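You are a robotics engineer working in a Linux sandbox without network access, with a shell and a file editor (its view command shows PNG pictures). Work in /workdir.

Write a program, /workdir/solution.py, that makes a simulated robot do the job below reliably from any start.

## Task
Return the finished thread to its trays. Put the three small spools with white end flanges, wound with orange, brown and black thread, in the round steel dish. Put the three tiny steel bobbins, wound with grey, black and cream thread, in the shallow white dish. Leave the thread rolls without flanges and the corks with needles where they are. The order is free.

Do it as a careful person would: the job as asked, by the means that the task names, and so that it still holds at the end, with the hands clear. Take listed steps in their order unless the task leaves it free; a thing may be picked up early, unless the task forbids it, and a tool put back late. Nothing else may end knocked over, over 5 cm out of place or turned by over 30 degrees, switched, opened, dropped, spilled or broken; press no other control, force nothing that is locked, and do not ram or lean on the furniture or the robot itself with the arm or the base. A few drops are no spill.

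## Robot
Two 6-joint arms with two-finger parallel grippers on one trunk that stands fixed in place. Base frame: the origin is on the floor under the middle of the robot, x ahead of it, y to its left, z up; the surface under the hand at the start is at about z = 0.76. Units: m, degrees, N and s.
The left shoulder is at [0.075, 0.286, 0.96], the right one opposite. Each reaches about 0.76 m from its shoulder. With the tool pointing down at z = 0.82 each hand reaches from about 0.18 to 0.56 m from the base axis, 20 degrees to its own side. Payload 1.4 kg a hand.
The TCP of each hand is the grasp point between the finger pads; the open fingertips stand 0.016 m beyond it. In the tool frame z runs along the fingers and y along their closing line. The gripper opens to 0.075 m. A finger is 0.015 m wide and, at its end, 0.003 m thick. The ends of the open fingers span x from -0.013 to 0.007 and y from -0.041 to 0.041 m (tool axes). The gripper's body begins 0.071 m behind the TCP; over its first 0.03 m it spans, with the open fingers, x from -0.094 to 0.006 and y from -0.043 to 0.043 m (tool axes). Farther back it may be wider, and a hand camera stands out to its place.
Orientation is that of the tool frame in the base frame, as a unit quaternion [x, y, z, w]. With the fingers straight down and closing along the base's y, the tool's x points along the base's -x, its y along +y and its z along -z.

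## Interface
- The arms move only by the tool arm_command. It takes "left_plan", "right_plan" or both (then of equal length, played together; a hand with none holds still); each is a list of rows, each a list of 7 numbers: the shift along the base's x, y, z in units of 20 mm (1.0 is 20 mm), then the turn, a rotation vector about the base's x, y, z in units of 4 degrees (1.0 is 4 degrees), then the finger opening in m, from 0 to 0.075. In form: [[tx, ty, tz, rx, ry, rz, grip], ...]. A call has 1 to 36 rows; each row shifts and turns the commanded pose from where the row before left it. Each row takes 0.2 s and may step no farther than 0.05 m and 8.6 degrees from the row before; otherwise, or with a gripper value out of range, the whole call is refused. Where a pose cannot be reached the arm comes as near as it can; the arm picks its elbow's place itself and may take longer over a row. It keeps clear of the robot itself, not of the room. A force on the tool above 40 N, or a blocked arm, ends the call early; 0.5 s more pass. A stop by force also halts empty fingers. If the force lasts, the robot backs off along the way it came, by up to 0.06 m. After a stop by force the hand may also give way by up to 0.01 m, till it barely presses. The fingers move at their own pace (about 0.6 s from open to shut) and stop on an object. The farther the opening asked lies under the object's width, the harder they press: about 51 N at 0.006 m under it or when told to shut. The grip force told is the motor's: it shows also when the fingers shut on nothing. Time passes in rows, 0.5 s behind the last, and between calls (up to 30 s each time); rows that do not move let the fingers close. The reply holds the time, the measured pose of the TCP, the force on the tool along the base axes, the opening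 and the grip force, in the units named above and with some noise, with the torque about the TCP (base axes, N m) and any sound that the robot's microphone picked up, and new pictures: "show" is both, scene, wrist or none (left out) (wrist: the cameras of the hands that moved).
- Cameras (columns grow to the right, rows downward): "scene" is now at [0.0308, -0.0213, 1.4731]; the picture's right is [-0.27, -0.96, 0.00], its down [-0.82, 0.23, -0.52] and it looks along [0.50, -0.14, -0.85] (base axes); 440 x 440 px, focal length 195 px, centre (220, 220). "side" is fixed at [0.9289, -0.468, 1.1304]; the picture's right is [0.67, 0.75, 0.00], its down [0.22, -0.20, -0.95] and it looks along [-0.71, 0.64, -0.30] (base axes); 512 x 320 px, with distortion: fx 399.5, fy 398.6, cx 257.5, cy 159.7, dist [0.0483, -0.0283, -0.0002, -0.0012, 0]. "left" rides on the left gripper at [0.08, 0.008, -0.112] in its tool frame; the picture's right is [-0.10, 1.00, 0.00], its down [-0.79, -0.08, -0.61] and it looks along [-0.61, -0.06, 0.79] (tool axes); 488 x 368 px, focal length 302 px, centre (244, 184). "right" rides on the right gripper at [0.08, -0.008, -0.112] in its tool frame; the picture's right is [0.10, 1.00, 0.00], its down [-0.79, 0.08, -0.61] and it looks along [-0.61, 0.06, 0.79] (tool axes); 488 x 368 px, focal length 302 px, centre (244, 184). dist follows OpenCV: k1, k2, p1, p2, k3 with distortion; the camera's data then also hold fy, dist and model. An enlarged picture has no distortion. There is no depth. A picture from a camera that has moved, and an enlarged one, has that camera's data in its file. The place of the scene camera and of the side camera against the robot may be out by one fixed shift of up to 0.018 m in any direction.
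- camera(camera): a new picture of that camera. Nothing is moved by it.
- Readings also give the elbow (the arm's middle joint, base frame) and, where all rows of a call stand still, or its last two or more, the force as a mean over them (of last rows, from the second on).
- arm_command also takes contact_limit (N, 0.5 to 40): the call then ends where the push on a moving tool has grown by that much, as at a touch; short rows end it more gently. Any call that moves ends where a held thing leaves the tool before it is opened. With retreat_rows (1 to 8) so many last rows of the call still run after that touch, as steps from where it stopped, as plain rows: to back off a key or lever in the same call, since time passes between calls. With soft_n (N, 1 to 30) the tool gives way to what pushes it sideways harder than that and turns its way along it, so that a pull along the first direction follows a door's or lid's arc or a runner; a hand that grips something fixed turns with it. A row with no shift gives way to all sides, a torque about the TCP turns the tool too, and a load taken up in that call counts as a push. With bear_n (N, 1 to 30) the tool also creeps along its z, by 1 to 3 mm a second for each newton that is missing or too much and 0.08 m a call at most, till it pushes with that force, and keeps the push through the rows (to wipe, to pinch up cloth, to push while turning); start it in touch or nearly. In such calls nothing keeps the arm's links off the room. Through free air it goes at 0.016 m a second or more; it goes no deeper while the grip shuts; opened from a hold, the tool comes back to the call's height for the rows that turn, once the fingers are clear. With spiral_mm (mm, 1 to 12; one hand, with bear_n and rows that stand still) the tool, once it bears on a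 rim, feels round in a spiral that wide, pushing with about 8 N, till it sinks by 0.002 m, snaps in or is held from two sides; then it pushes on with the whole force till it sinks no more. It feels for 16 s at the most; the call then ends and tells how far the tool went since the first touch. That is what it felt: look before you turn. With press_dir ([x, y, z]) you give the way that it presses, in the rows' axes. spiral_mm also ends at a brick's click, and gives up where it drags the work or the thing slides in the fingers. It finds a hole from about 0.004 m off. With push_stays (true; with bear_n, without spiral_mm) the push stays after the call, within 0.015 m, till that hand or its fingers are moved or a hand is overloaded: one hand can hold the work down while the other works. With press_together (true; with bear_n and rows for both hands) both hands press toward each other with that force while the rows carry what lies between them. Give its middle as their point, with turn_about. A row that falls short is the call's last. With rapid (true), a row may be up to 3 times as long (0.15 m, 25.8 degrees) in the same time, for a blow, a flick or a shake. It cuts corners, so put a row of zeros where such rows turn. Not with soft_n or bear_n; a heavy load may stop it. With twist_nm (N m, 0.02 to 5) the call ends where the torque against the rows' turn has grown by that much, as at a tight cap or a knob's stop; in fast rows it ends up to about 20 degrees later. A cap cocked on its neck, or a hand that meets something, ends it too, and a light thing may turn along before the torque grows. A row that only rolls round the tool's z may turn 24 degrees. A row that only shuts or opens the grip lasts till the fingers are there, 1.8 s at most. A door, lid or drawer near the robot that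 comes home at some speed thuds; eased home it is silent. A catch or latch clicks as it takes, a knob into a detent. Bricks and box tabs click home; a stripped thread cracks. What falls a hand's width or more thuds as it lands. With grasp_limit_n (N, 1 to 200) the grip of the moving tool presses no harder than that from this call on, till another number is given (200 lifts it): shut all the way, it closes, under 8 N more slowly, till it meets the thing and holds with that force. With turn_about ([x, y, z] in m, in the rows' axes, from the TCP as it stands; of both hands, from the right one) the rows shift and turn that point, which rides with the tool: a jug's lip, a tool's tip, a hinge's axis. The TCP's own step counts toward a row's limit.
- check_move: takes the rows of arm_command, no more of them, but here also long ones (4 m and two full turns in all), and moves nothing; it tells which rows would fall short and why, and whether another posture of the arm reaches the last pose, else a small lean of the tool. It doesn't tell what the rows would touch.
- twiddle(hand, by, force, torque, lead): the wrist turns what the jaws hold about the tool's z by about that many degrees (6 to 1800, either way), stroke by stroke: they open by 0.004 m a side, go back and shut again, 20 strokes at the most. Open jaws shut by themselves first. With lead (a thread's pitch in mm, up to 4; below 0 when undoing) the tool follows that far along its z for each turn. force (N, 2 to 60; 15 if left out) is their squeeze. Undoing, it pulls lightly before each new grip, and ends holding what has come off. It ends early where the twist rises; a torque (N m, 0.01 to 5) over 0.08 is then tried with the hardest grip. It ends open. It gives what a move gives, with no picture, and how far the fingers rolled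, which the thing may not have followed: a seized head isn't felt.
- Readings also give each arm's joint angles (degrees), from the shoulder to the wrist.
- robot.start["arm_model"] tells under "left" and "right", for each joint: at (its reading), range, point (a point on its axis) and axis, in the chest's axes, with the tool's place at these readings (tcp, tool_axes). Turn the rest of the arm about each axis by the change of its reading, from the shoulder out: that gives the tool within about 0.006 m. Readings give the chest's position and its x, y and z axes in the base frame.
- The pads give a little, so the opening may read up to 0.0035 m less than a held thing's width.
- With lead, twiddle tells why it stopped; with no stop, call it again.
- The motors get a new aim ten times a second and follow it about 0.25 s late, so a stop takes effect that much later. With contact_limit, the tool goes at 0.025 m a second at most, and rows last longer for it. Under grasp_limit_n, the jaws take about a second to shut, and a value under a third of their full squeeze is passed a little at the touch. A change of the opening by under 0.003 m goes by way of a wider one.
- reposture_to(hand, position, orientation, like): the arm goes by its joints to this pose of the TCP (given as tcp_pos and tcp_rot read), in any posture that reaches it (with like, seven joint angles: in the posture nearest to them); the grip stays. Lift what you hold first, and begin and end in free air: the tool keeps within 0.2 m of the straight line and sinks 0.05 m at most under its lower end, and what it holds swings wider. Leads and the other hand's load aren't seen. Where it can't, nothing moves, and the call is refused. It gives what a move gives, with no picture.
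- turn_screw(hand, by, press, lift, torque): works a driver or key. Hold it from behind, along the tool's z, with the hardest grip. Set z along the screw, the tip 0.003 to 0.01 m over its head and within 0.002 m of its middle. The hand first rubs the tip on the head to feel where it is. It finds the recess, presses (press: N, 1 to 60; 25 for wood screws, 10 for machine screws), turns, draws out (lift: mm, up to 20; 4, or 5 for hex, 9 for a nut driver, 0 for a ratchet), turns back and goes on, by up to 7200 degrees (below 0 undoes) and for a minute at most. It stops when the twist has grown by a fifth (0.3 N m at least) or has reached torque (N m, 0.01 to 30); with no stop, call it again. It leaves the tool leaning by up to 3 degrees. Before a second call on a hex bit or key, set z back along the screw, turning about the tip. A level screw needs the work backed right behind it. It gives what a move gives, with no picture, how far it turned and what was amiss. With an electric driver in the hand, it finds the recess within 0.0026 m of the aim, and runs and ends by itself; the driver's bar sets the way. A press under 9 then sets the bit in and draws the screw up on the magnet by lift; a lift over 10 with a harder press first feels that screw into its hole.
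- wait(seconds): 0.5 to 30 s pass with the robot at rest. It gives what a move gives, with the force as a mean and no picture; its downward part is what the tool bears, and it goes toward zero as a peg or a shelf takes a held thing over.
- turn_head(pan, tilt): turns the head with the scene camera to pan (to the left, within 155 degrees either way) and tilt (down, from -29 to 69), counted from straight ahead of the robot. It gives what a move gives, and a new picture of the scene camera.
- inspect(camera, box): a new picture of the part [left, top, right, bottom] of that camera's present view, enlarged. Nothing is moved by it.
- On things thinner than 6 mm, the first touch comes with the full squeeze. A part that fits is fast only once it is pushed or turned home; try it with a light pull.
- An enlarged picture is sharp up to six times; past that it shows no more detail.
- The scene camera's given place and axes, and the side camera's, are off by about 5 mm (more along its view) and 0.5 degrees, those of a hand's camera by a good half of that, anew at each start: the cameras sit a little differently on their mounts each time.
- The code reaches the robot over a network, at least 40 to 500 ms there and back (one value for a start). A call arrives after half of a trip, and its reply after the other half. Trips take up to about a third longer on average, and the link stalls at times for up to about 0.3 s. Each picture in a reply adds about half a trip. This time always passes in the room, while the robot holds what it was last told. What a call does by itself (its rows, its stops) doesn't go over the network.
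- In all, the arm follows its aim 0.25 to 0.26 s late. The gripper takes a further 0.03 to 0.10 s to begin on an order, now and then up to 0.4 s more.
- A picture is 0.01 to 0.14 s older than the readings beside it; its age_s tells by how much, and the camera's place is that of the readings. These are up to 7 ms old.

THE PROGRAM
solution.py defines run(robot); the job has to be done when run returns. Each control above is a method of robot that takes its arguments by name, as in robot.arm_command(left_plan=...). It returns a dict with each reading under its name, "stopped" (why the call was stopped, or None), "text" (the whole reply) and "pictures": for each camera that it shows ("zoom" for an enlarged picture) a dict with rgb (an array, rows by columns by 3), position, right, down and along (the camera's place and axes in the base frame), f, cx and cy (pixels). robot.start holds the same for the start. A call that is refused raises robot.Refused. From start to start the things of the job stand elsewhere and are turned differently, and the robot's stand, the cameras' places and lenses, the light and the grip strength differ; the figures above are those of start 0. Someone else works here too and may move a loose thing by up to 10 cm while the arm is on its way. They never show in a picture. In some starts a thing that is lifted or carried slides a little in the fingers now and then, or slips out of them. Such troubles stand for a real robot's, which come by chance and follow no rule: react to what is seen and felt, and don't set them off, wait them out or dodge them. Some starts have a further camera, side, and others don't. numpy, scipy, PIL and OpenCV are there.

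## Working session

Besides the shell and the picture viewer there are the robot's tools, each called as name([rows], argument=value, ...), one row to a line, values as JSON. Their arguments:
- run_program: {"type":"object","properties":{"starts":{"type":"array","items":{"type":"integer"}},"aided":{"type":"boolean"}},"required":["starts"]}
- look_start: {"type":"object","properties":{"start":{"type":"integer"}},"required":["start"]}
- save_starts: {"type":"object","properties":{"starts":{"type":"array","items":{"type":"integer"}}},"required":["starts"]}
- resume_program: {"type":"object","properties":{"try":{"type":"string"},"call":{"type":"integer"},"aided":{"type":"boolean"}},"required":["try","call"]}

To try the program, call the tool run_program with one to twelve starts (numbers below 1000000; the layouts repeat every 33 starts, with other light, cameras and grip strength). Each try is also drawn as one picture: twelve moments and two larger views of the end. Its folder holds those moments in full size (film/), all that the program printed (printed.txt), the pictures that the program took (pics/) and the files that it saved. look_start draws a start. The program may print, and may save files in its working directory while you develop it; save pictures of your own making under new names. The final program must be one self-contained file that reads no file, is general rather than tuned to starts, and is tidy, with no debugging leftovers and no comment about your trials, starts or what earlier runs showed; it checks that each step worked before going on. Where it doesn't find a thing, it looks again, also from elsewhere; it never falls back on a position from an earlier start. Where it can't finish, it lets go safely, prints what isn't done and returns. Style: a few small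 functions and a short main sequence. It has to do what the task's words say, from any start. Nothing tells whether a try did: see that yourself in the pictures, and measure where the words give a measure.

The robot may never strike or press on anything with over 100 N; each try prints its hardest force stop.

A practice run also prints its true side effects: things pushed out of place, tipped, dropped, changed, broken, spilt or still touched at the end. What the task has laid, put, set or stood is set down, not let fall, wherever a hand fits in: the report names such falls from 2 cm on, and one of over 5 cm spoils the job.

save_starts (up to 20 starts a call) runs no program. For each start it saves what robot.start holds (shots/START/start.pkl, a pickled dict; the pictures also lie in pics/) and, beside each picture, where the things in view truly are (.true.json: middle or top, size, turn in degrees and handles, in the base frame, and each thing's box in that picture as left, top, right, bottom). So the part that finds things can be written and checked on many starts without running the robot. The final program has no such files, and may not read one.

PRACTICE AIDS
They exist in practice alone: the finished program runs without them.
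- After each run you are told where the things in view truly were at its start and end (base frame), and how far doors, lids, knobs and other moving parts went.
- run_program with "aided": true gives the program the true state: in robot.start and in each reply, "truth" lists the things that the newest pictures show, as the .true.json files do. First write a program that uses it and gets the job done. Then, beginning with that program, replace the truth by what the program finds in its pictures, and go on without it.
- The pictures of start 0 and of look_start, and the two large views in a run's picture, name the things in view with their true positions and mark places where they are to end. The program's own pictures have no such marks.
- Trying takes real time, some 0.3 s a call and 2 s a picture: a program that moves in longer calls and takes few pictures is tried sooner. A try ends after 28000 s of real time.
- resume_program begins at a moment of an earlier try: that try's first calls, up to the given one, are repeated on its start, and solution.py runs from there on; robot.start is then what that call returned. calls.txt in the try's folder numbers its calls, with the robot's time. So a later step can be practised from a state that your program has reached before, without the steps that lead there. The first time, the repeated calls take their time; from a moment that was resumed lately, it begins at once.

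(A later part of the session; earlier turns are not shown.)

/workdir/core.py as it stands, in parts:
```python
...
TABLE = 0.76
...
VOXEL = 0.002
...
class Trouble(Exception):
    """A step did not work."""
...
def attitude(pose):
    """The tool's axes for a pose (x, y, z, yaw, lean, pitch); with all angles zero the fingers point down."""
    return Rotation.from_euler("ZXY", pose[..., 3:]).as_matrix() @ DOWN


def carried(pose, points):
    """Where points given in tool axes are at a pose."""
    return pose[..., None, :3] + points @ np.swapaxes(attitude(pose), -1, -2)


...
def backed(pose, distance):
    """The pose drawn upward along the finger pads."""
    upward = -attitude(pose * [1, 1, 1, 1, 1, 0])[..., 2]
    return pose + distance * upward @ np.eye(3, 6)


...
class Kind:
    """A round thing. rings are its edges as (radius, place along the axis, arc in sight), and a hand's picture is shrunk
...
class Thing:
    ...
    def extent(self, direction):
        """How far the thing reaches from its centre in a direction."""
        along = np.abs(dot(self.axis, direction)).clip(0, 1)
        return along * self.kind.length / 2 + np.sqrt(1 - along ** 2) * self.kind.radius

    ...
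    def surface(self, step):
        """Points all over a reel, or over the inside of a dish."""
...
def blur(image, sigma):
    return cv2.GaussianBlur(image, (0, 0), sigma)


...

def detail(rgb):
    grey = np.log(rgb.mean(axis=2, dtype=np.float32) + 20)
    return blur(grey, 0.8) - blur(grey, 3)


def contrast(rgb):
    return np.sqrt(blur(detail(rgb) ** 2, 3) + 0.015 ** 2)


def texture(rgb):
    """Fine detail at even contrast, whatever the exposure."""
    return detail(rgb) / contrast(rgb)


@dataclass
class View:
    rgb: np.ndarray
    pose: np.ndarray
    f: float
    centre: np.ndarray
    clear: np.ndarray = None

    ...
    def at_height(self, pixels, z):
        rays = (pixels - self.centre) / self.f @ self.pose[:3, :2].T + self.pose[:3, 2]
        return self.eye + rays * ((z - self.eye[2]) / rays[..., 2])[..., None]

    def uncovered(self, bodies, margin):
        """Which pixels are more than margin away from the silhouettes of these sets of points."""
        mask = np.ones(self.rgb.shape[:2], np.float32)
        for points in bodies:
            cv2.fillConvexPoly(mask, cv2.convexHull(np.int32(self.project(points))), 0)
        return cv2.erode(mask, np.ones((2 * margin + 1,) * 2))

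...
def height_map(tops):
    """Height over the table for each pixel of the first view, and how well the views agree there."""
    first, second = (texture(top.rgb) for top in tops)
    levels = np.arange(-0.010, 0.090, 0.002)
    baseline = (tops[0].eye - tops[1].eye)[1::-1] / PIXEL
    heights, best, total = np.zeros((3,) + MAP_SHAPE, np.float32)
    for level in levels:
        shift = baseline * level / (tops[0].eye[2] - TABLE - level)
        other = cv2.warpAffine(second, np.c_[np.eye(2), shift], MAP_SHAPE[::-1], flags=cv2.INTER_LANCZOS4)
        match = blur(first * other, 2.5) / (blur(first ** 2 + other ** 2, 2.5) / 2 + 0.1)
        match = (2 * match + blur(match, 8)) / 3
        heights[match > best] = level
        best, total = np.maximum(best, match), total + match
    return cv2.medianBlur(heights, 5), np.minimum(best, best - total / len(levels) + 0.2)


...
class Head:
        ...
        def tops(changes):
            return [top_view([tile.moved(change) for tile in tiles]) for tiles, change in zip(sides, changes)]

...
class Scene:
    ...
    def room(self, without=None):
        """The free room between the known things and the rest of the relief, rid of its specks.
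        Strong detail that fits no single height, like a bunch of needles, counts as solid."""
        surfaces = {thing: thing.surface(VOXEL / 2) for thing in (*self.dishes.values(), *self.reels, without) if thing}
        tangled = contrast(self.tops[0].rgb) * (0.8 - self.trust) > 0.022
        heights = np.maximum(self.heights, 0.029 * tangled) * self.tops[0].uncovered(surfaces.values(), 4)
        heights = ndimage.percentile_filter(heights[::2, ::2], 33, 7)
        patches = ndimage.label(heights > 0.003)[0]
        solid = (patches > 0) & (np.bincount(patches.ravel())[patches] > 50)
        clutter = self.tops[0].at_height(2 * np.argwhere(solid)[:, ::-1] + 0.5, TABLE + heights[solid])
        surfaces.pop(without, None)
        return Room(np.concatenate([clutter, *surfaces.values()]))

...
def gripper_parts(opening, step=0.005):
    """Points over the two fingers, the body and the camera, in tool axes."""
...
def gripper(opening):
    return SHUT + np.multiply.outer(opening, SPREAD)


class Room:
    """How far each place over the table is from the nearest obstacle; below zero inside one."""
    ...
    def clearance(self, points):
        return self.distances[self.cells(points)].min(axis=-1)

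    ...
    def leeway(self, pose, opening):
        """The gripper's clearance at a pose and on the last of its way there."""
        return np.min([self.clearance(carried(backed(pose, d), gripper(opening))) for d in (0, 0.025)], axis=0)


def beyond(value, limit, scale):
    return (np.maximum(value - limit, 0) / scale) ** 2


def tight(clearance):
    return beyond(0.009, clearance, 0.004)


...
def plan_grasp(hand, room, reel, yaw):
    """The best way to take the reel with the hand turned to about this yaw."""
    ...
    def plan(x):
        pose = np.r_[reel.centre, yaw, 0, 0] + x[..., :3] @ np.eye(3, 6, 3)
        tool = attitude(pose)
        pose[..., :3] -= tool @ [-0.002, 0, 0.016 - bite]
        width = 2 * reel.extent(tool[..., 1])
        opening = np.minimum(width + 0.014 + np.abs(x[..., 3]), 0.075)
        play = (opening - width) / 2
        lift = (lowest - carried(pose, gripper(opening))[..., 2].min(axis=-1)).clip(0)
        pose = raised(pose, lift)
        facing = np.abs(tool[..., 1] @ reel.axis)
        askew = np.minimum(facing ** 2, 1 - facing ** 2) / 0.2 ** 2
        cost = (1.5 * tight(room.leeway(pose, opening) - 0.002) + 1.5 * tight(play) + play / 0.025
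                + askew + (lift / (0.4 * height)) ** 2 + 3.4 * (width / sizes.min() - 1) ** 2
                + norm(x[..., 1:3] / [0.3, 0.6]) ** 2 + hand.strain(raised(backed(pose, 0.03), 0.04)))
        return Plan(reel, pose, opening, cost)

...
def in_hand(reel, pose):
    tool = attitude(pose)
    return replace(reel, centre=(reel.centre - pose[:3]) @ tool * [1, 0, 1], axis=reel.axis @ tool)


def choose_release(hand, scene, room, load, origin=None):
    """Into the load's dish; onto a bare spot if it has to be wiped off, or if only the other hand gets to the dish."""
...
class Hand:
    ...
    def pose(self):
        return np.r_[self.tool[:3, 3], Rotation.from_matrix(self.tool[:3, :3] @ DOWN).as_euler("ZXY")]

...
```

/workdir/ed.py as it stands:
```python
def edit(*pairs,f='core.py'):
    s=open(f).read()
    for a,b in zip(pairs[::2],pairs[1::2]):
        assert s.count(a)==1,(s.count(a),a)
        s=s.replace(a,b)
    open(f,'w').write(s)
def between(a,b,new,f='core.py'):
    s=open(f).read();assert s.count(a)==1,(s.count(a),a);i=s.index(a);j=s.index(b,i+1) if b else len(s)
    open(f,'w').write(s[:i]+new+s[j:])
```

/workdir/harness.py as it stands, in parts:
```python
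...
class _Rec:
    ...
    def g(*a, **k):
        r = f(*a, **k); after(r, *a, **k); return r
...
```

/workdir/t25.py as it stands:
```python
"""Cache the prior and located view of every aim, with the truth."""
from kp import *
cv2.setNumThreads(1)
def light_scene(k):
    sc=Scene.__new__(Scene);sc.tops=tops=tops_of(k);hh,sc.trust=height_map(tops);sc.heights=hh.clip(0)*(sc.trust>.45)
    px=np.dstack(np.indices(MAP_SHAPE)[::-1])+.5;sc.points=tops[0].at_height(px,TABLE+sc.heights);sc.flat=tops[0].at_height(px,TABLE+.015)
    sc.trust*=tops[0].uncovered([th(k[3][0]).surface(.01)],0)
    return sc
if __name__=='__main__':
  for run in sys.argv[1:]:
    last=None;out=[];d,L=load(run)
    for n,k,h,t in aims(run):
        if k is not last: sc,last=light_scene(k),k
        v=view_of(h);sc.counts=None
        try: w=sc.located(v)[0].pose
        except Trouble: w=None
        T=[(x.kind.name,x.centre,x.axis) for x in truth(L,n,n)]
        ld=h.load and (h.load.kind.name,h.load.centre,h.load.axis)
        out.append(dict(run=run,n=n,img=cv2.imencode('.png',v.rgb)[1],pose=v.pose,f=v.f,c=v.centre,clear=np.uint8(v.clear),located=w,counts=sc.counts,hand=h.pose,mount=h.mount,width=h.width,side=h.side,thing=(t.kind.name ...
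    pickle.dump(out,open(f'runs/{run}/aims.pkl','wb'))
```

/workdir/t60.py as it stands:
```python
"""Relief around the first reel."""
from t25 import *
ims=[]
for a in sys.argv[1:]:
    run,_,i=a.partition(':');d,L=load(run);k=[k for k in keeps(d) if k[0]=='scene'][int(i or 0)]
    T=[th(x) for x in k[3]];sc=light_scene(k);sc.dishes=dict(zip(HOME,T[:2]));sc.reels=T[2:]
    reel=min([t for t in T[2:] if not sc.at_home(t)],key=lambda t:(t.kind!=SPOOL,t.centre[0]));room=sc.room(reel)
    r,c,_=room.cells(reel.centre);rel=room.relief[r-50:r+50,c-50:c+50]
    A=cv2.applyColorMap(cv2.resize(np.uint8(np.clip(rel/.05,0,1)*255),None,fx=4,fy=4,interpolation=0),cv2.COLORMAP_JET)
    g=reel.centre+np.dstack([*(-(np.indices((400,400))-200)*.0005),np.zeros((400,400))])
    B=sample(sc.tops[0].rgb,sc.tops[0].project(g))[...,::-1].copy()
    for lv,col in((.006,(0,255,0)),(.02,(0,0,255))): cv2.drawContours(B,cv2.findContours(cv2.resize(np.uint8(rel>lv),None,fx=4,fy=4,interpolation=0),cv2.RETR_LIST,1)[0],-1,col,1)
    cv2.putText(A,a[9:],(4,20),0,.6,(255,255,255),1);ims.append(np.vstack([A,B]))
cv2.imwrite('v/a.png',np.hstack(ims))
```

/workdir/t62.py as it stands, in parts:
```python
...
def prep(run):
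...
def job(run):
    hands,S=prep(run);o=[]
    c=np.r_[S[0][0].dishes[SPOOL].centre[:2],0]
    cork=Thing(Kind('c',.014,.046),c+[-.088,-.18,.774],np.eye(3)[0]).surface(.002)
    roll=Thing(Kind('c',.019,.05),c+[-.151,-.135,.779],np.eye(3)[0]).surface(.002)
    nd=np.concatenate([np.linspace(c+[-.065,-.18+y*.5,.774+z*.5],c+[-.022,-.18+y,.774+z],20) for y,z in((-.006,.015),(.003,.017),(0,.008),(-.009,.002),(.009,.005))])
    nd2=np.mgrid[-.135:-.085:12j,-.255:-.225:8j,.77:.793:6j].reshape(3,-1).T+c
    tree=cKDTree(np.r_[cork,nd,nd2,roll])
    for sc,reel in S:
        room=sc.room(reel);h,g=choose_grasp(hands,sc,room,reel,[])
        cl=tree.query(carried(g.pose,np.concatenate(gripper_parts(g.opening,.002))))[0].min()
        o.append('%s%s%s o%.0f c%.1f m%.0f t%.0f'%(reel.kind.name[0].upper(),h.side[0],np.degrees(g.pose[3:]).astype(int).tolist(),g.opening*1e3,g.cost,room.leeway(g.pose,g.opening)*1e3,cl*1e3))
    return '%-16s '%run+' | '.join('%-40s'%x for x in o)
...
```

```bash
cd /workdir && python - <<'E'
from ed import *
edit('''def detail(rgb):
    grey = np.log(rgb.mean(axis=2, dtype=np.float32) + 20)
    return blur(grey, 0.8) - blur(grey, 3)


def contrast(rgb):
    return np.sqrt(blur(detail(rgb) ** 2, 3) + 0.015 ** 2)


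def texture(rgb):
    """Fine detail at even contrast, whatever the exposure."""
    return detail(rgb) / contrast(rgb)
''','''def texture(rgb):
    """Fine detail at even contrast, whatever the exposure."""
    grey = np.log(rgb.mean(axis=2, dtype=np.float32) + 20)
    detail = blur(grey, 0.8) - blur(grey, 3)
    return detail / np.sqrt(blur(detail ** 2, 3) + 0.015 ** 2)


def hatching(rgb):
    """How strongly thin lines show round each pixel."""
    grey = cv2.cvtColor(rgb, cv2.COLOR_RGB2GRAY)
    return np.sqrt(blur(np.log((grey + 20.0) / (cv2.medianBlur(grey, 9) + 20.0)) ** 2, 3))
''',
'np.arange(-0.010, 0.090, 0.002)','np.arange(-0.016, 0.090, 0.002)',
'''    return cv2.medianBlur(heights, 5), np.minimum(best, best - total / len(levels) + 0.2)
''','''    heights, trust = cv2.medianBlur(heights, 5), np.minimum(best, best - total / len(levels) + 0.2)
    if np.mean(trust > 0.5) < 0.1:
        raise Trouble("the head's two views do not match")
    return heights - float(np.percentile(heights[trust > 0.5], range(3, 13)).mean()), trust
''',
'''        Strong detail that fits no single height, like a bunch of needles, counts as solid."""''',
'''        Thin lines that fit no single height, like a bunch of needles, count as solid."""''',
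'contrast(self.tops[0].rgb) * (0.8 - self.trust) > 0.022','hatching(self.tops[0].rgb) * (0.8 - self.trust) > 0.04',
'''        cost = (1.5 * tight(room.leeway(pose, opening) - 0.002) + 1.5 * tight(play) + play / 0.025
''','''        leeway = np.minimum(room.leeway(pose, opening), room.clearance(carried(pose, gripper(width))))
        cost = (1.5 * tight(leeway) + beyond(0.02, leeway, 0.011) + 1.5 * tight(play) + play / 0.025
''')
edit("cl=tree.query(carried(g.pose,np.concatenate(gripper_parts(g.opening,.002))))[0].min()","cl=min(tree.query(carried(backed(g.pose,b),np.concatenate(gripper_parts(w,.002))))[0].min() for w,b in((g.opening,0),(g.opening,.01),(2*reel.extent(attitude(g.pose)[:,1]),0)))","Kind('c',.019,.05)","Kind('c',.019,.057)",f='t62.py')
E
rm v/r62_*; time python t62.py $(ls runs | grep -E "020_|019_|018_")
```

```text
018_start17      Sr[75, 3, -1] o68 c6.0 m5 t3             | Bl[-80, 0, -11] o39 c4.4 m11 t14        
018_start18      Sr[83, 0, 2] o64 c2.2 m9 t6              | Br[-36, 0, 0] o38 c3.1 m22 t24          
018_start21      Sl[-1, -24, -1] o56 c6.0 m8 t7           | Bl[-65, 0, -22] o37 c4.7 m19 t16        
018_start24      Sl[-96, 0, -1] o65 c4.5 m5 t7            | Bl[-53, 0, -10] o39 c3.4 m17 t24        
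018_start25      Sr[83, 0, 0] o66 c2.9 m7 t7              | Bl[-35, 0, -15] o38 c3.8 m16 t27        
018_start26      Sl[-97, 0, 1] o67 c3.0 m7 t7             | Bl[-23, 0, -11] o38 c3.5 m16 t24        
018_start28      Sl[-97, 0, -4] o65 c2.3 m9 t8            | Bl[-84, 0, -18] o38 c4.5 m16 t22        
018_start29      Sr[82, 0, 1] o67 c2.8 m7 t6              | Bl[-74, 0, 0] o37 c3.1 m18 t19          
018_start3       Sr[81, 0, 2] o66 c2.1 m9 t7              | Bl[-87, 0, 0] o38 c3.4 m14 t17          
018_start32      Sl[-97, 0, 0] o65 c2.2 m9 t6             | Bl[-41, 0, -13] o39 c3.5 m21 t24        
019_start1026    Sl[-97, 0, -4] o65 c2.2 m9 t7            | Bl[-91, 0, 0] o38 c3.4 m15 t14          
019_start10861   Sr[84, 0, 4] o66 c2.9 m7 t7              | Br[3, 0, 1] o39 c3.1 m22 t15            
019_start2057    Sl[-7, -12, -9] o52 c3.3 m7 t2           | Bl[-48, 0, -21] o39 c5.1 m12 t3         
019_start3115    Sl[-95, 0, -4] o65 c2.2 m9 t7           
019_start4229    Sl[-14, -19, 4] o62 c5.9 m7 t2           | Bl[-67, 0, -23] o38 c5.7 m11 t7         
019_start5340    Sl[-96, 0, 0] o64 c2.9 m7 t6             | Bl[-24, 0, -21] o38 c4.9 m15 t5         
019_start6406    Sl[-96, 0, -10] o64 c3.1 m7 t9           | Br[2, 0, 0] o38 c3.1 m26 t15            
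019_start7518    Sl[-95, 0, -21] o65 c5.4 m5 t8           | Bl[-33, 0, -22] o39 c5.1 m13 t6         
019_start8633    Sl[-95, 0, -8] o65 c3.1 m7 t6            | Bl[57, 0, 0] o38 c3.1 m21 t1            
019_start9748    Sl[-96, -1, -20] o65 c3.6 m7 t10         | Bl[-44, 0, -18] o39 c4.0 m19 t21        
020_start252939  Sl[-6, -12, -4] o50 c3.8 m6 t2           | Bl[-35, 0, -21] o38 c4.7 m15 t7         
020_start265222  Sl[-98, 0, -24] o66 c2.7 m9 t9           | Bl[-52, 0, -8] o39 c3.7 m13 t13         
020_start44593   Sl[-97, 0, -26] o64 c2.9 m9 t10          | Bl[-87, 0, -18] o38 c4.1 m16 t22        
020_start469625  Sl[-95, 0, -3] o64 c3.1 m7 t9            | Br[-9, 0, 0] o38 c3.1 m23 t25           
020_start486691  Sr[83, 0, 0] o64 c2.4 m9 t8              | Br[-60, 0, 0] o38 c3.1 m25 t23          
020_start549334  Sl[-8, -14, -5] o52 c3.5 m7 t2           | Bl[-34, 0, -27] o38 c5.2 m18 t18        
020_start583767  Sl[-7, -15, 7] o49 c3.4 m8 t4            | Bl[-87, 0, -14] o39 c3.8 m17 t17        
020_start611033  Sl[-96, 0, -10] o64 c4.7 m5 t7          
020_start798089  Sr[83, 0, 1] o64 c3.1 m7 t7              | Bl[-88, 0, -13] o38 c4.2 m13 t11        
020_start839014  Sl[-7, -19, 1] o51 c4.6 m7 t4            | Bl[-71, 0, -20] o39 c5.0 m13 t10        
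real	3m44.674s
user	7m4.684s
sys	0m12.158s
```

```bash
cd /workdir && cat > t68.py <<'E'
from t62 import *
def job2(a):
    run,i=a.split(':');hands,S=prep(run);sc,reel=S[int(i)];room=sc.room(reel);o=[a+str(reel.centre*1e3)+str(sc.dishes[reel.kind].centre*1e3)]
    heading = np.arctan2(reel.axis[1], reel.axis[0] + 1e-9) % (np.pi / 2)
    for h in hands:
        for yaw in heading+np.arange(-2,2)*np.pi/2:
            g=plan_grasp(h,room,reel,yaw)
            if g.cost>15: continue
            r=choose_release(h,sc,room,in_hand(reel,g.pose),reel.centre)
            o.append('  %s %s o%.0f c%.1f m%.0f/%.0f | %s %s c%.1f'%(h.side[0],np.degrees(g.pose[3:]).round(),g.opening*1e3,g.cost,room.leeway(g.pose,g.opening)*1e3,room.leeway(g.pose,2*reel.extent(attitude(g.pose)[:,1]))*1e3,r.thing.kind.name,np.degrees(r.pose[3:]).round(),r.cost))
    return '\n'.join(o)
if __name__=='__main__':
    with Pool(2) as p: print('\n'.join(p.map(job2,sys.argv[1:],1)))
E
python t68.py 019_start2057:1 019_start7518:1 019_start4229:1 019_start2057:0 019_start4229:0 020_start549334:0; python t60.py 019_start2057 019_start4229 020_start549334 018_start17 019_start2057:3
```

```text
019_start2057:1[449.1 -70.1 765.5][589.7 103.3 772. ]
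  l [-49.  -0. -21.] o39 c5.1 m12/11 | white dish [-27.   1. -26.] c0.8
  l [-47.   0. -22.] o39 c5.1 m12/11 | white dish [-23.  -1. -27.] c0.8
  l [69. -2. 10.] o38 c13.7 m1/2 | white dish [-133.   15.    9.] c0.7
  r [-54.  -0.  -0.] o39 c3.9 m12/10 | white dish [-73.  39.  -0.] c2.9
  r [-52.  -0.  -1.] o39 c3.8 m12/10 | white dish [-73.  38.   0.] c2.9
  r [134.  -0.  -4.] o38 c3.6 m12/12 | white dish [-73.  38.   0.] c2.9
019_start7518:1[460.1 -61.4 765.5][597.7 108.5 772. ]
  l [-32.  -0. -22.] o38 c5.1 m13/11 | white dish [ 72. -19. -14.] c1.0
  l [-32.   0. -22.] o40 c5.1 m13/11 | white dish [ 64. -19. -15.] c1.0
  l [-33.  -0. -23.] o39 c5.1 m13/11 | white dish [ 75. -20. -13.] c1.0
  r [-36.  -0.  -4.] o39 c3.1 m17/17 | white dish [145. -38.   2.] c4.2
  r [-35.   0.  -4.] o39 c3.1 m17/18 | white dish [142. -42.  -3.] c4.1
  r [135.   0. -14.] o39 c4.1 m12/12 | white dish [-43.  39. -17.] c4.0
019_start4229:1[442.2 -84.1 765.5][601.5 110.5 772. ]
  l [-90.   7. -16.] o41 c9.7 m9/9 | white dish [-50.  11. -25.] c0.8
  l [-67.  -0. -23.] o38 c5.7 m11/9 | white dish [-43.   9. -26.] c0.9
  l [-67.  -0. -24.] o38 c5.7 m11/9 | white dish [-38.   9. -26.] c0.9
  r [-80.   0.  -1.] o40 c3.7 m13/12 | white dish [-60.  40.  -4.] c3.4
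  r [-80.  -0.  -0.] o39 c3.6 m13/12 | white dish [-74.  42.   0.] c3.5
  r [-80.  -0.  -1.] o38 c3.6 m13/12 | white dish [-60.  40.  -0.] c3.4
  r [111.   0.  -9.] o38 c4.0 m13/10 | white dish [-63.  40.  -2.] c3.4
019_start2057:0[380.8  -9.2 777. ][453.7 124.3 781. ]
  l [-98.  -9. -16.] o69 c5.8 m6/7 | steel dish [18. -7.  0.] c0.4
  l [ -7. -12.  -9.] o52 c3.3 m7/9 | steel dish [-25.   6.  -6.] c0.5
  l [66. -0. -3.] o73 c7.8 m5/6 | steel dish [46.  3. -4.] c0.4
  r [ -9. -11. -13.] o52 c3.4 m7/8 | steel dish [116. -19. -10.] c1.0
  r [84.  0.  2.] o66 c6.9 m3/11 | steel dish [ 50.  -1. -26.] c0.7
019_start4229:0[391.6  -5.2 777. ][464.9 130.1 781.1]
  l [-96.  -0.  -0.] o65 c8.9 m2/7 | steel dish [-57.   0.   0.] c0.3
  l [-14. -19.   4.] o62 c5.9 m7/7 | steel dish [ 61. -17.   1.] c0.5
  l [ 64.   2. -11.] o73 c10.7 m3/5 | steel dish [13.  1. -5.] c0.5
  r [-77. -11.  21.] o74 c13.5 m3/3 | steel dish [ 67. -15. -24.] c1.1
  r [ -5. -22. -27.] o53 c7.0 m7/7 | steel dish [ -5.  14. -23.] c1.2
  r [84. -0. -1.] o66 c10.1 m1/7 | steel dish [ 54.  -1. -28.] c0.8
  r [87. -0. -2.] o65 c9.1 m2/6 | steel dish [ 54.  -2. -27.] c0.8
020_start549334:0[387.1   1.5 777. ][460.5 135.6 781. ]
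  l [-97.  -0. -21.] o64 c4.7 m5/10 | steel dish [-2. -0. -1.] c0.3
  l [ -9. -15.  -5.] o52 c3.5 m7/9 | steel dish [ 1.  8. -5.] c0.6
  l [73.  1. 13.] o70 c8.6 m3/5 | steel dish [-76.   2.  -3.] c0.4
  r [ -7. -13. -17.] o49 c3.7 m8/9 | steel dish [-28.  22. -12.] c1.1
  r [84.  1. -8.] o67 c4.6 m5/11 | steel dish [ 51.  -2. -27.] c0.9
  r [83.  1. -4.] o66 c4.5 m5/11 | steel dish [ 49.  -1. -27.] c0.9
```

View /workdir/v/a.png

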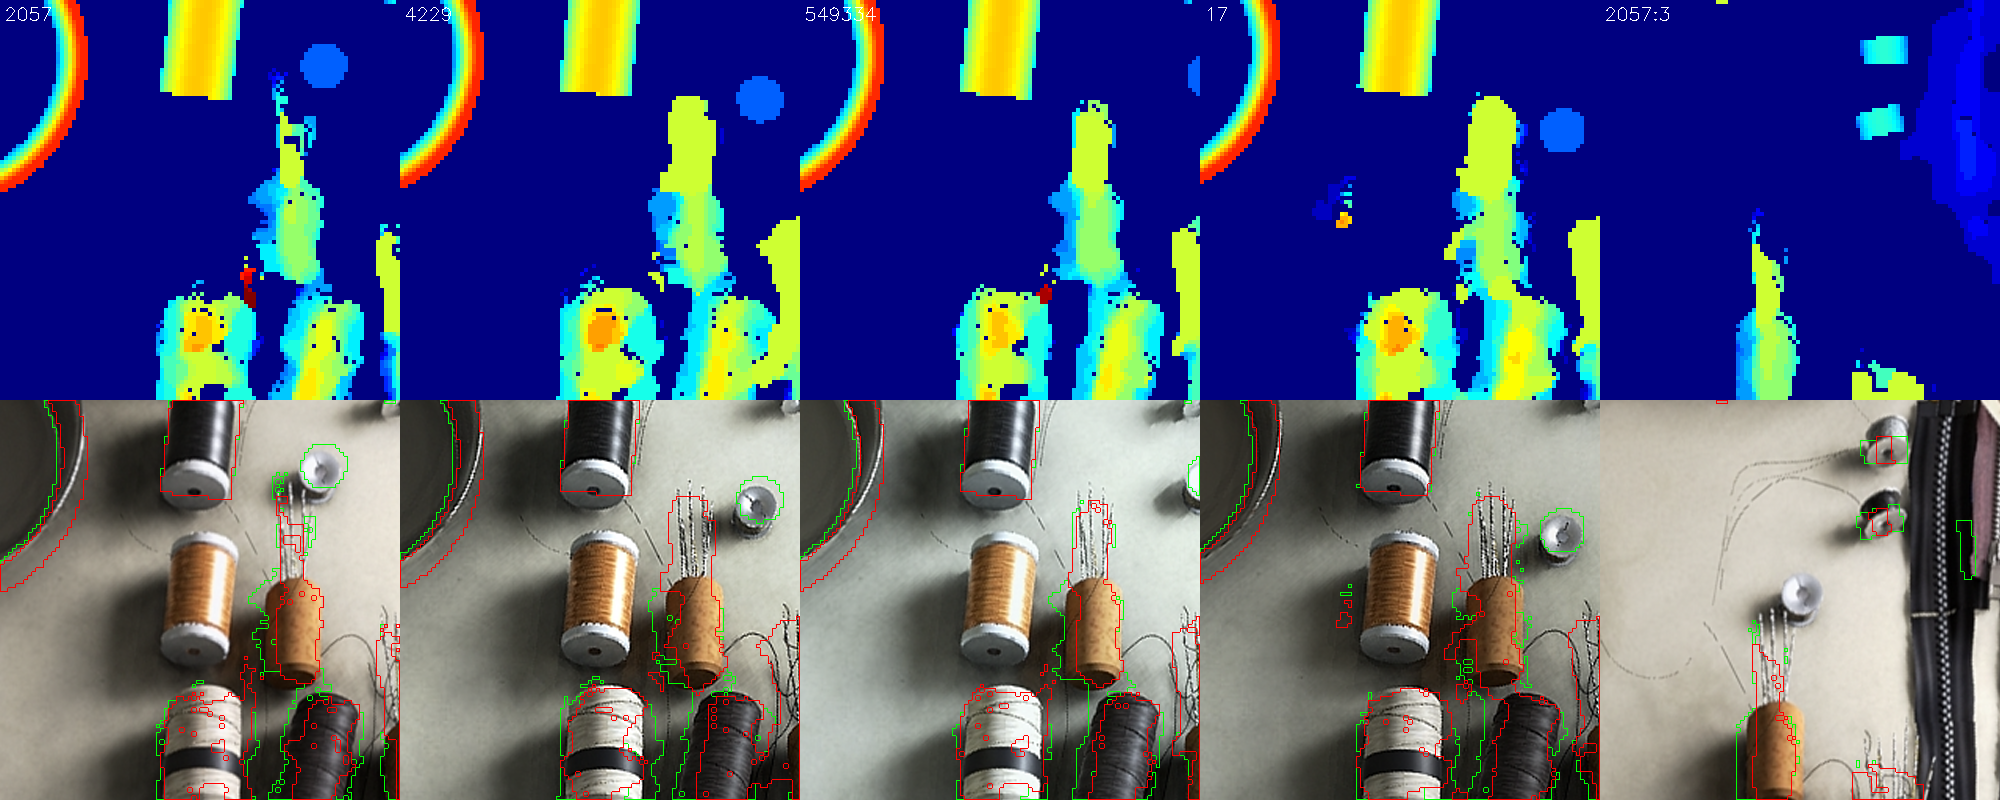

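```bash
cd /workdir && python - <<'E'
from ed import *
between('    def room(self, without=None):','    @cached_property\n    def landmarks','''    def room(self, without=None):
        """The free room between the known things, the bunches of needles and the rest of the relief, rid of its specks."""
        top = self.tops[0]
        things = filter(None, (*self.dishes.values(), *self.reels, without))
        surfaces = {thing: thing.surface(VOXEL / 2) for thing in things}
        unknown = top.uncovered(surfaces.values(), 3)
        bodies = ndimage.grey_opening(ndimage.percentile_filter((self.heights * unknown)[::2, ::2], 33, 7), 6)
        heights = np.maximum(ndimage.maximum_filter(bodies, 5) * (bodies > 0.004), 0.029 * self.needles(unknown)[::2, ::2])
        clutter = top.at_height(2 * np.argwhere(heights)[:, ::-1] + 0.5, TABLE + heights[heights > 0])
        surfaces.pop(without, None)
        return Room(np.concatenate([clutter, *surfaces.values()]))

    def needles(self, where):
        """Patches of thin lines that fit no single height, followed out to their ends."""
        lines = hatching(self.tops[0].rgb) * where
        tangled = blur(np.float32(lines * (0.8 - self.trust) > 0.04), 7) > 0.7
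        on_table = (self.trust > 0.55) & (self.heights < 0.008)
        return ndimage.binary_dilation(tangled, iterations=25, mask=(lines > 0.12) & ~on_table)

''')
E
python t60.py 019_start2057 019_start4229 020_start549334 018_start17 019_start7518; python t62.py $(ls runs | grep -E "020_|019_|018_")
```

```text
018_start17      Sr[75, 2, -1] o68 c6.0 m5 t3             | Bl[-85, 0, -13] o39 c4.2 m12 t14        
018_start18      Sr[83, 0, 0] o67 c1.7 m11 t5             | Br[-84, 0, 0] o38 c3.1 m24 t31          
018_start21      Sl[-95, 0, -8] o65 c4.7 m5 t8            | Bl[-64, 0, -22] o38 c4.8 m15 t16        
018_start24      Sl[-96, 0, -6] o67 c1.9 m11 t6           | Bl[-32, 0, -9] o38 c3.2 m24 t20         
018_start25      Sl[-97, 0, -4] o67 c2.1 m9 t7            | Bl[-35, 0, -15] o38 c3.8 m17 t27        
018_start26      Sl[-96, 0, -4] o66 c2.1 m9 t7            | Bl[-147, 0, 6] o37 c3.3 m16 t16         
018_start28      Sr[82, 0, 0] o65 c1.9 m11 t8             | Br[104, 0, -3] o38 c3.1 m18 t14         
018_start29      Sl[-96, 0, 0] o65 c1.9 m11 t7            | Bl[-74, 0, 0] o38 c3.2 m16 t19          
018_start3       Sl[-98, 0, -4] o66 c2.1 m9 t7            | Bl[-83, 0, -2] o38 c3.2 m16 t18         
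018_start32      Sl[-97, 0, -3] o65 c2.2 m9 t6            | Bl[-33, 0, -13] o38 c3.5 m21 t22        
019_start1026    Sr[82, 0, 2] o66 c1.8 m11 t6             | Bl[-89, 0, -2] o38 c3.4 m14 t14         
019_start10861   Sr[84, 0, 0] o65 c1.8 m11 t7             | Br[6, 0, 0] o38 c3.1 m18 t14            
019_start2057    Sl[-96, 0, -8] o67 c2.1 m9 t7            | Bl[-33, 0, -21] o38 c4.8 m16 t7         
019_start3115    Sl[-96, 0, -6] o65 c1.9 m11 t7          
019_start4229    Sl[-5, -28, -2] o52 c7.5 m7 t9           | Bl[-68, 0, -23] o38 c5.6 m13 t8         
019_start5340    Sl[-96, 0, -3] o66 c2.1 m9 t5            | Bl[-42, 0, -21] o38 c5.3 m10 t5         
019_start6406    Sr[83, 0, 0] o66 c1.7 m11 t6             | Br[0, 0, 0] o39 c3.1 m24 t15            
019_start7518    Sr[82, 0, -1] o65 c5.2 m5 t6             | Bl[-37, 0, -21] o38 c5.9 m8 t6          
019_start8633    Sl[-96, 0, -17] o65 c2.0 m11 t6          | Bl[-147, 0, 0] o38 c3.1 m21 t1          
019_start9748    Sl[-97, 0, 0] o65 c1.8 m11 t7            | Bl[-42, 0, -19] o38 c4.0 m19 t21        
020_start252939  Sl[-96, 0, -12] o66 c2.3 m9 t6           | Bl[-46, 0, -18] o39 c5.8 m9 t4          
020_start265222  Sl[-96, 0, -9] o65 c2.0 m11 t8           | Bl[-37, 0, -8] o39 c3.5 m15 t10         
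020_start44593   Sl[-98, 0, -6] o67 c2.2 m9 t6            | Bl[-66, 0, -16] o38 c3.8 m20 t18        
020_start469625  Sr[83, 0, 0] o64 c2.0 m11 t8             | Br[-14, 0, 0] o39 c3.1 m20 t25          
020_start486691  Sr[83, 0, 0] o65 c1.9 m11 t7             | Br[104, 0, 0] o38 c3.1 m23 t11          
020_start549334  Sl[-96, 0, 0] o64 c3.6 m6 t7             | Bl[-34, 0, -27] o38 c5.2 m18 t18        
020_start583767  Sl[-97, 0, -4] o66 c1.8 m11 t7           | Bl[-83, 0, -14] o39 c3.7 m18 t16        
020_start611033  Sl[-96, 0, -10] o64 c4.7 m5 t7          
020_start798089  Sr[83, 0, 0] o65 c1.6 m13 t6             | Bl[-92, 0, -13] o39 c4.3 m11 t9         
020_start839014  Sl[-96, -1, -12] o66 c2.4 m9 t8          | Bl[-78, 0, -19] o39 c4.8 m15 t12        
```

View /workdir/v/a.png

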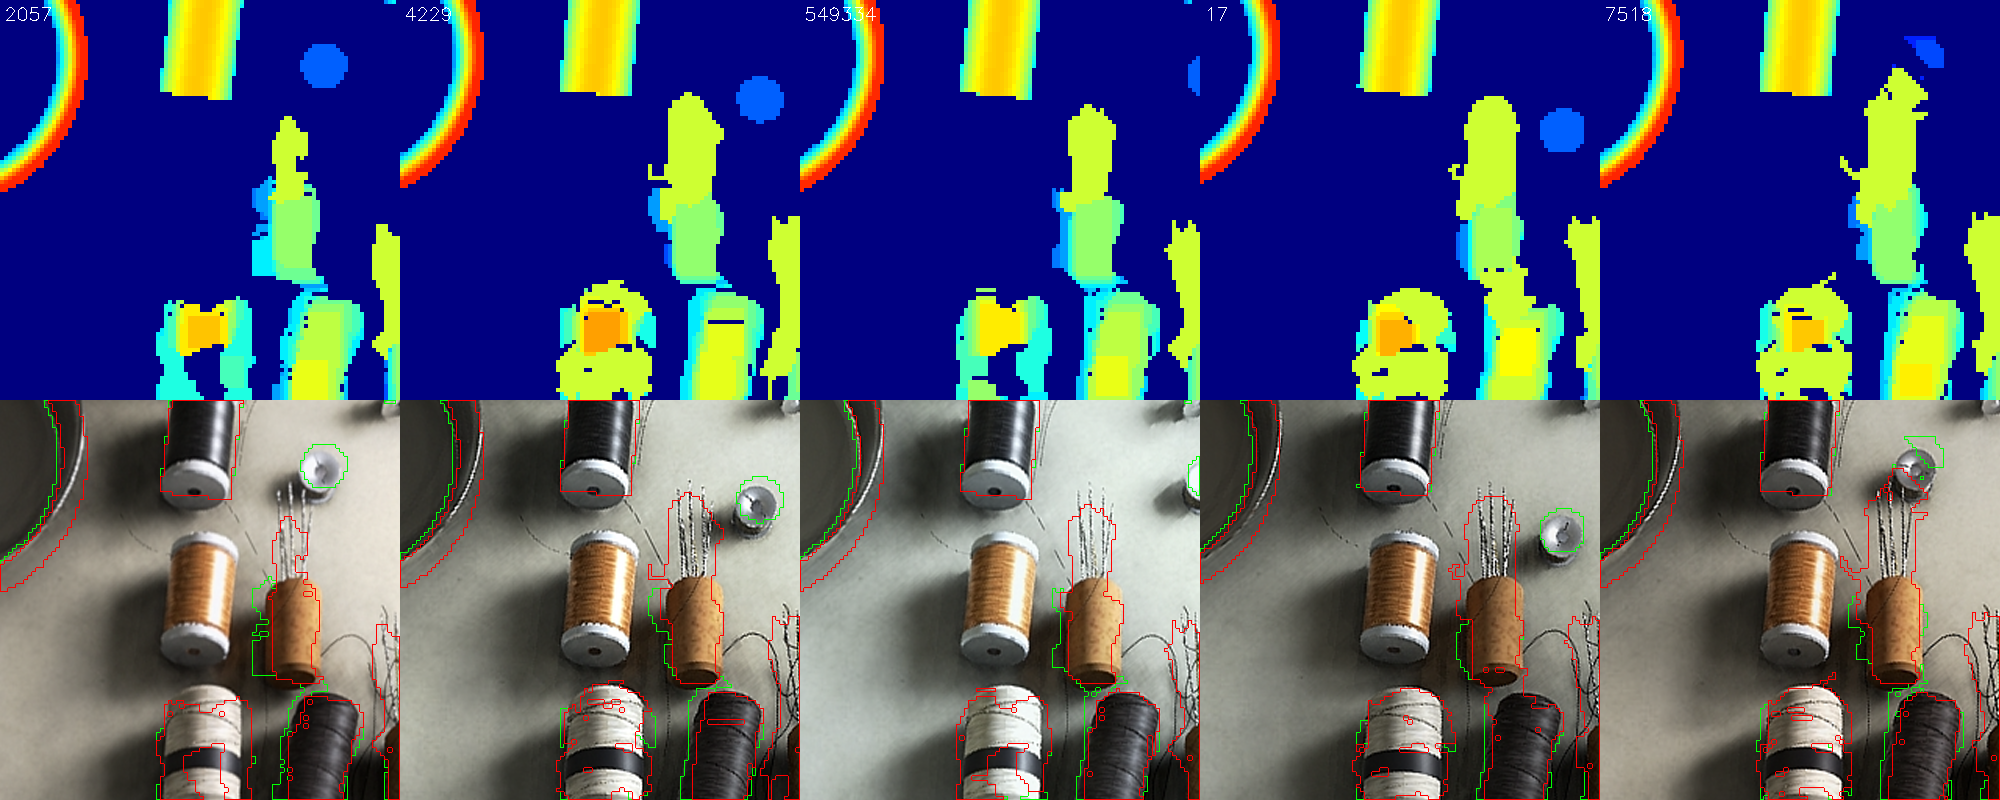

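```bash
cd /workdir && python - <<'E'
from ed import *
edit('''        heights = np.maximum(ndimage.maximum_filter(bodies, 5) * (bodies > 0.004), 0.029 * self.needles(unknown)[::2, ::2])
''','''        needles = self.needles(unknown)[::2, ::2] & (ndimage.maximum_filter(bodies, 25) < 0.033)
        heights = np.maximum(ndimage.maximum_filter(bodies, 5) * (bodies > 0.004), 0.029 * needles)
''','1.5 * tight(leeway) + beyond(0.02, leeway, 0.011)','tight(leeway) + (0.021 - leeway).clip(0) / 0.003','(lines > 0.12)','(lines > 0.1)','iterations=25','iterations=35')
E
python t62.py $(ls runs | grep -E "020_|019_|018_"); python t68.py 019_start2057:1 019_start7518:1 019_start4229:1 020_start252939:1
```

```text
018_start17      Sr[82, 0, -4] o66 c4.5 m11 t3            | Bl[-81, 0, -11] o38 c7.7 m9 t15         
018_start18      Sr[83, 0, 0] o65 c4.3 m11 t6             | Br[-70, 0, 0] o38 c3.1 m23 t31          
018_start21      Sl[-96, -1, -15] o64 c5.0 m11 t9         | Br[-40, 0, 4] o38 c3.1 m21 t20          
018_start24      Sr[83, 0, -1] o67 c4.4 m11 t6            | Bl[-34, 0, -10] o38 c3.2 m22 t20        
018_start25      Sr[83, 0, 0] o64 c4.7 m11 t8             | Bl[-29, 0, -17] o37 c4.5 m19 t24        
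018_start26      Sl[-96, 0, -12] o66 c5.2 m9 t8           | Bl[-137, 2, 4] o36 c4.4 m19 t18         
018_start28      Sr[81, 0, 1] o65 c4.6 m11 t8             | Br[-72, -1, 3] o37 c3.6 m20 t24         
018_start29      Sl[-97, -1, -10] o66 c4.7 m11 t8         | Bl[-74, -1, 0] o35 c4.4 m18 t21         
018_start3       Sl[-98, 0, -2] o67 c5.1 m9 t7            | Bl[-82, -1, 0] o37 c5.0 m16 t18         
018_start32      Sl[-97, 0, -10] o64 c4.9 m11 t8          | Bl[-52, 0, -13] o38 c3.5 m21 t29        
019_start1026    Sr[82, 0, 0] o66 c4.6 m11 t6             | Bl[-86, -1, 0] o37 c5.6 m14 t16         
019_start10861   Sr[84, 0, 1] o66 c4.5 m11 t7             | Br[5, 0, 0] o38 c4.1 m18 t15            
019_start2057    Sr[83, 0, 0] o66 c4.5 m11 t7             | Br[-44, 0, 0] o38 c4.0 m21 t9           
019_start3115    Sr[83, 0, 1] o64 c4.3 m12 t7            
019_start4229    Sl[-94, -1, -16] o65 c6.7 m7 t9          | Br[-65, 0, 0] o39 c5.1 m19 t14          
019_start5340    Sl[-96, 0, -4] o66 c5.1 m9 t5            | Br[-43, 0, 0] o38 c4.7 m16 t8           
019_start6406    Sr[83, 0, -4] o65 c4.2 m12 t7            | Br[0, 0, 2] o38 c3.1 m23 t15            
019_start7518    Sr[82, 0, -2] o68 c6.0 m7 t5             | Br[-38, 0, 0] o41 c5.6 m15 t9           
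019_start8633    Sl[-96, 0, -25] o65 c5.0 m11 t7          | Bl[68, 0, 0] o38 c3.1 m23 t1            
019_start9748    Sl[-97, 0, 0] o65 c4.5 m11 t7            | Bl[-34, 0, -19] o39 c4.0 m23 t16        
020_start252939  Sl[-96, 0, -14] o66 c5.3 m9 t6           | Br[-43, 0, 0] o40 c5.7 m15 t9           
020_start265222  Sr[82, 0, -5] o66 c4.4 m11 t5            | Bl[-53, 0, -7] o38 c7.2 m10 t13         
020_start44593   Sl[-97, 0, -5] o64 c5.1 m10 t8           | Bl[-76, 0, -15] o38 c3.8 m23 t21        
020_start469625  Sr[83, 0, 0] o64 c4.7 m11 t8             | Br[0, 0, 0] o38 c3.1 m21 t23            
020_start486691  Sr[83, 0, 1] o64 c4.6 m11 t8             | Br[-79, 0, 0] o38 c3.1 m27 t27          
020_start549334  Sl[-96, 0, 0] o64 c6.8 m6 t7             | Bl[-22, 0, -28] o39 c5.4 m21 t16        
020_start583767  Sl[-97, 0, -6] o66 c4.5 m11 t7           | Bl[-78, 0, -11] o39 c4.6 m19 t16        
020_start611033  Sr[83, 0, -1] o66 c4.6 m11 t6           
020_start798089  Sr[83, 0, 1] o67 c4.4 m11 t5             | Br[-78, 0, 1] o38 c6.1 m13 t14          
020_start839014  Sr[83, 0, -1] o65 c5.3 m9 t7             | Br[-79, 0, 0] o38 c3.6 m19 t19          
019_start2057:1[449.1 -70.1 765.5][589.7 103.3 772. ]
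  l [-45.  -0. -19.] o38 c7.6 m12/12 | white dish [-25.   1. -26.] c0.8
  l [-45.   0. -19.] o37 c7.6 m12/12 | white dish [-25.   0. -25.] c0.8
  r [-53.   1.  -1.] o41 c4.9 m16/16 | white dish [-74.  39.   0.] c2.9
  r [-44.   0.   1.] o38 c4.0 m21/18 | white dish [-73.  39.  -0.] c2.9
  r [-43.   0.   0.] o38 c4.0 m21/18 | white dish [-64.  37.  -3.] c3.1
  r [133.  -0. -15.] o38 c5.7 m15/15 | white dish [-73.  38.   1.] c2.9
019_start7518:1[460.1 -61.4 765.5][597.7 108.5 772. ]
  l [-40.   0. -22.] o37 c9.2 m7/7 | white dish [ 64. -19. -16.] c1.0
  l [-39.  -0. -22.] o38 c9.2 m7/7 | white dish [ 74. -19. -12.] c1.0
  r [-39.   0.  -0.] o41 c5.6 m15/14 | white dish [138. -41.  -2.] c4.0
  r [-39.   0.  -1.] o40 c5.6 m15/14 | white dish [144. -40.  -0.] c4.0
  r [135.   0. -16.] o38 c7.8 m9/11 | white dish [144. -39.  -0.] c3.6
019_start4229:1[442.2 -84.1 765.5][601.5 110.5 772. ]
  l [-63.   0. -22.] o38 c8.7 m9/9 | white dish [-48.  10. -26.] c0.9
  l [-62.  -0. -23.] o39 c8.6 m11/9 | white dish [-47.  10. -26.] c0.9
  r [-65.  -0.  -1.] o39 c5.1 m19/15 | white dish [-62.  40.  -2.] c3.4
  r [-70.   0.  -0.] o38 c5.1 m17/15 | white dish [-64.  41.   0.] c3.5
  r [-65.  -0.   1.] o39 c5.1 m19/15 | white dish [-63.  40.  -2.] c3.5
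  r [117.   0. -16.] o38 c6.4 m13/13 | white dish [-62.  39.  -0.] c3.4
020_start252939:1[460.8 -54.9 765.5][602.3 118.9 772. ]
  l [-42.   0. -22.] o39 c9.3 m8/7 | white dish [-35.   6. -27.] c0.8
  l [-47.   0. -20.] o39 c9.3 m7/7 | white dish [-26.   2. -26.] c0.8
  r [-43.   1.   1.] o40 c5.7 m15/12 | white dish [-70.  44.  -2.] c3.7
  r [-43.   0.   0.] o40 c5.7 m15/14 | white dish [-64.  41.   2.] c3.6
  r [134.  -0. -17.] o40 c7.5 m11/11 | white dish [-69.  45.  -5.] c3.5
```

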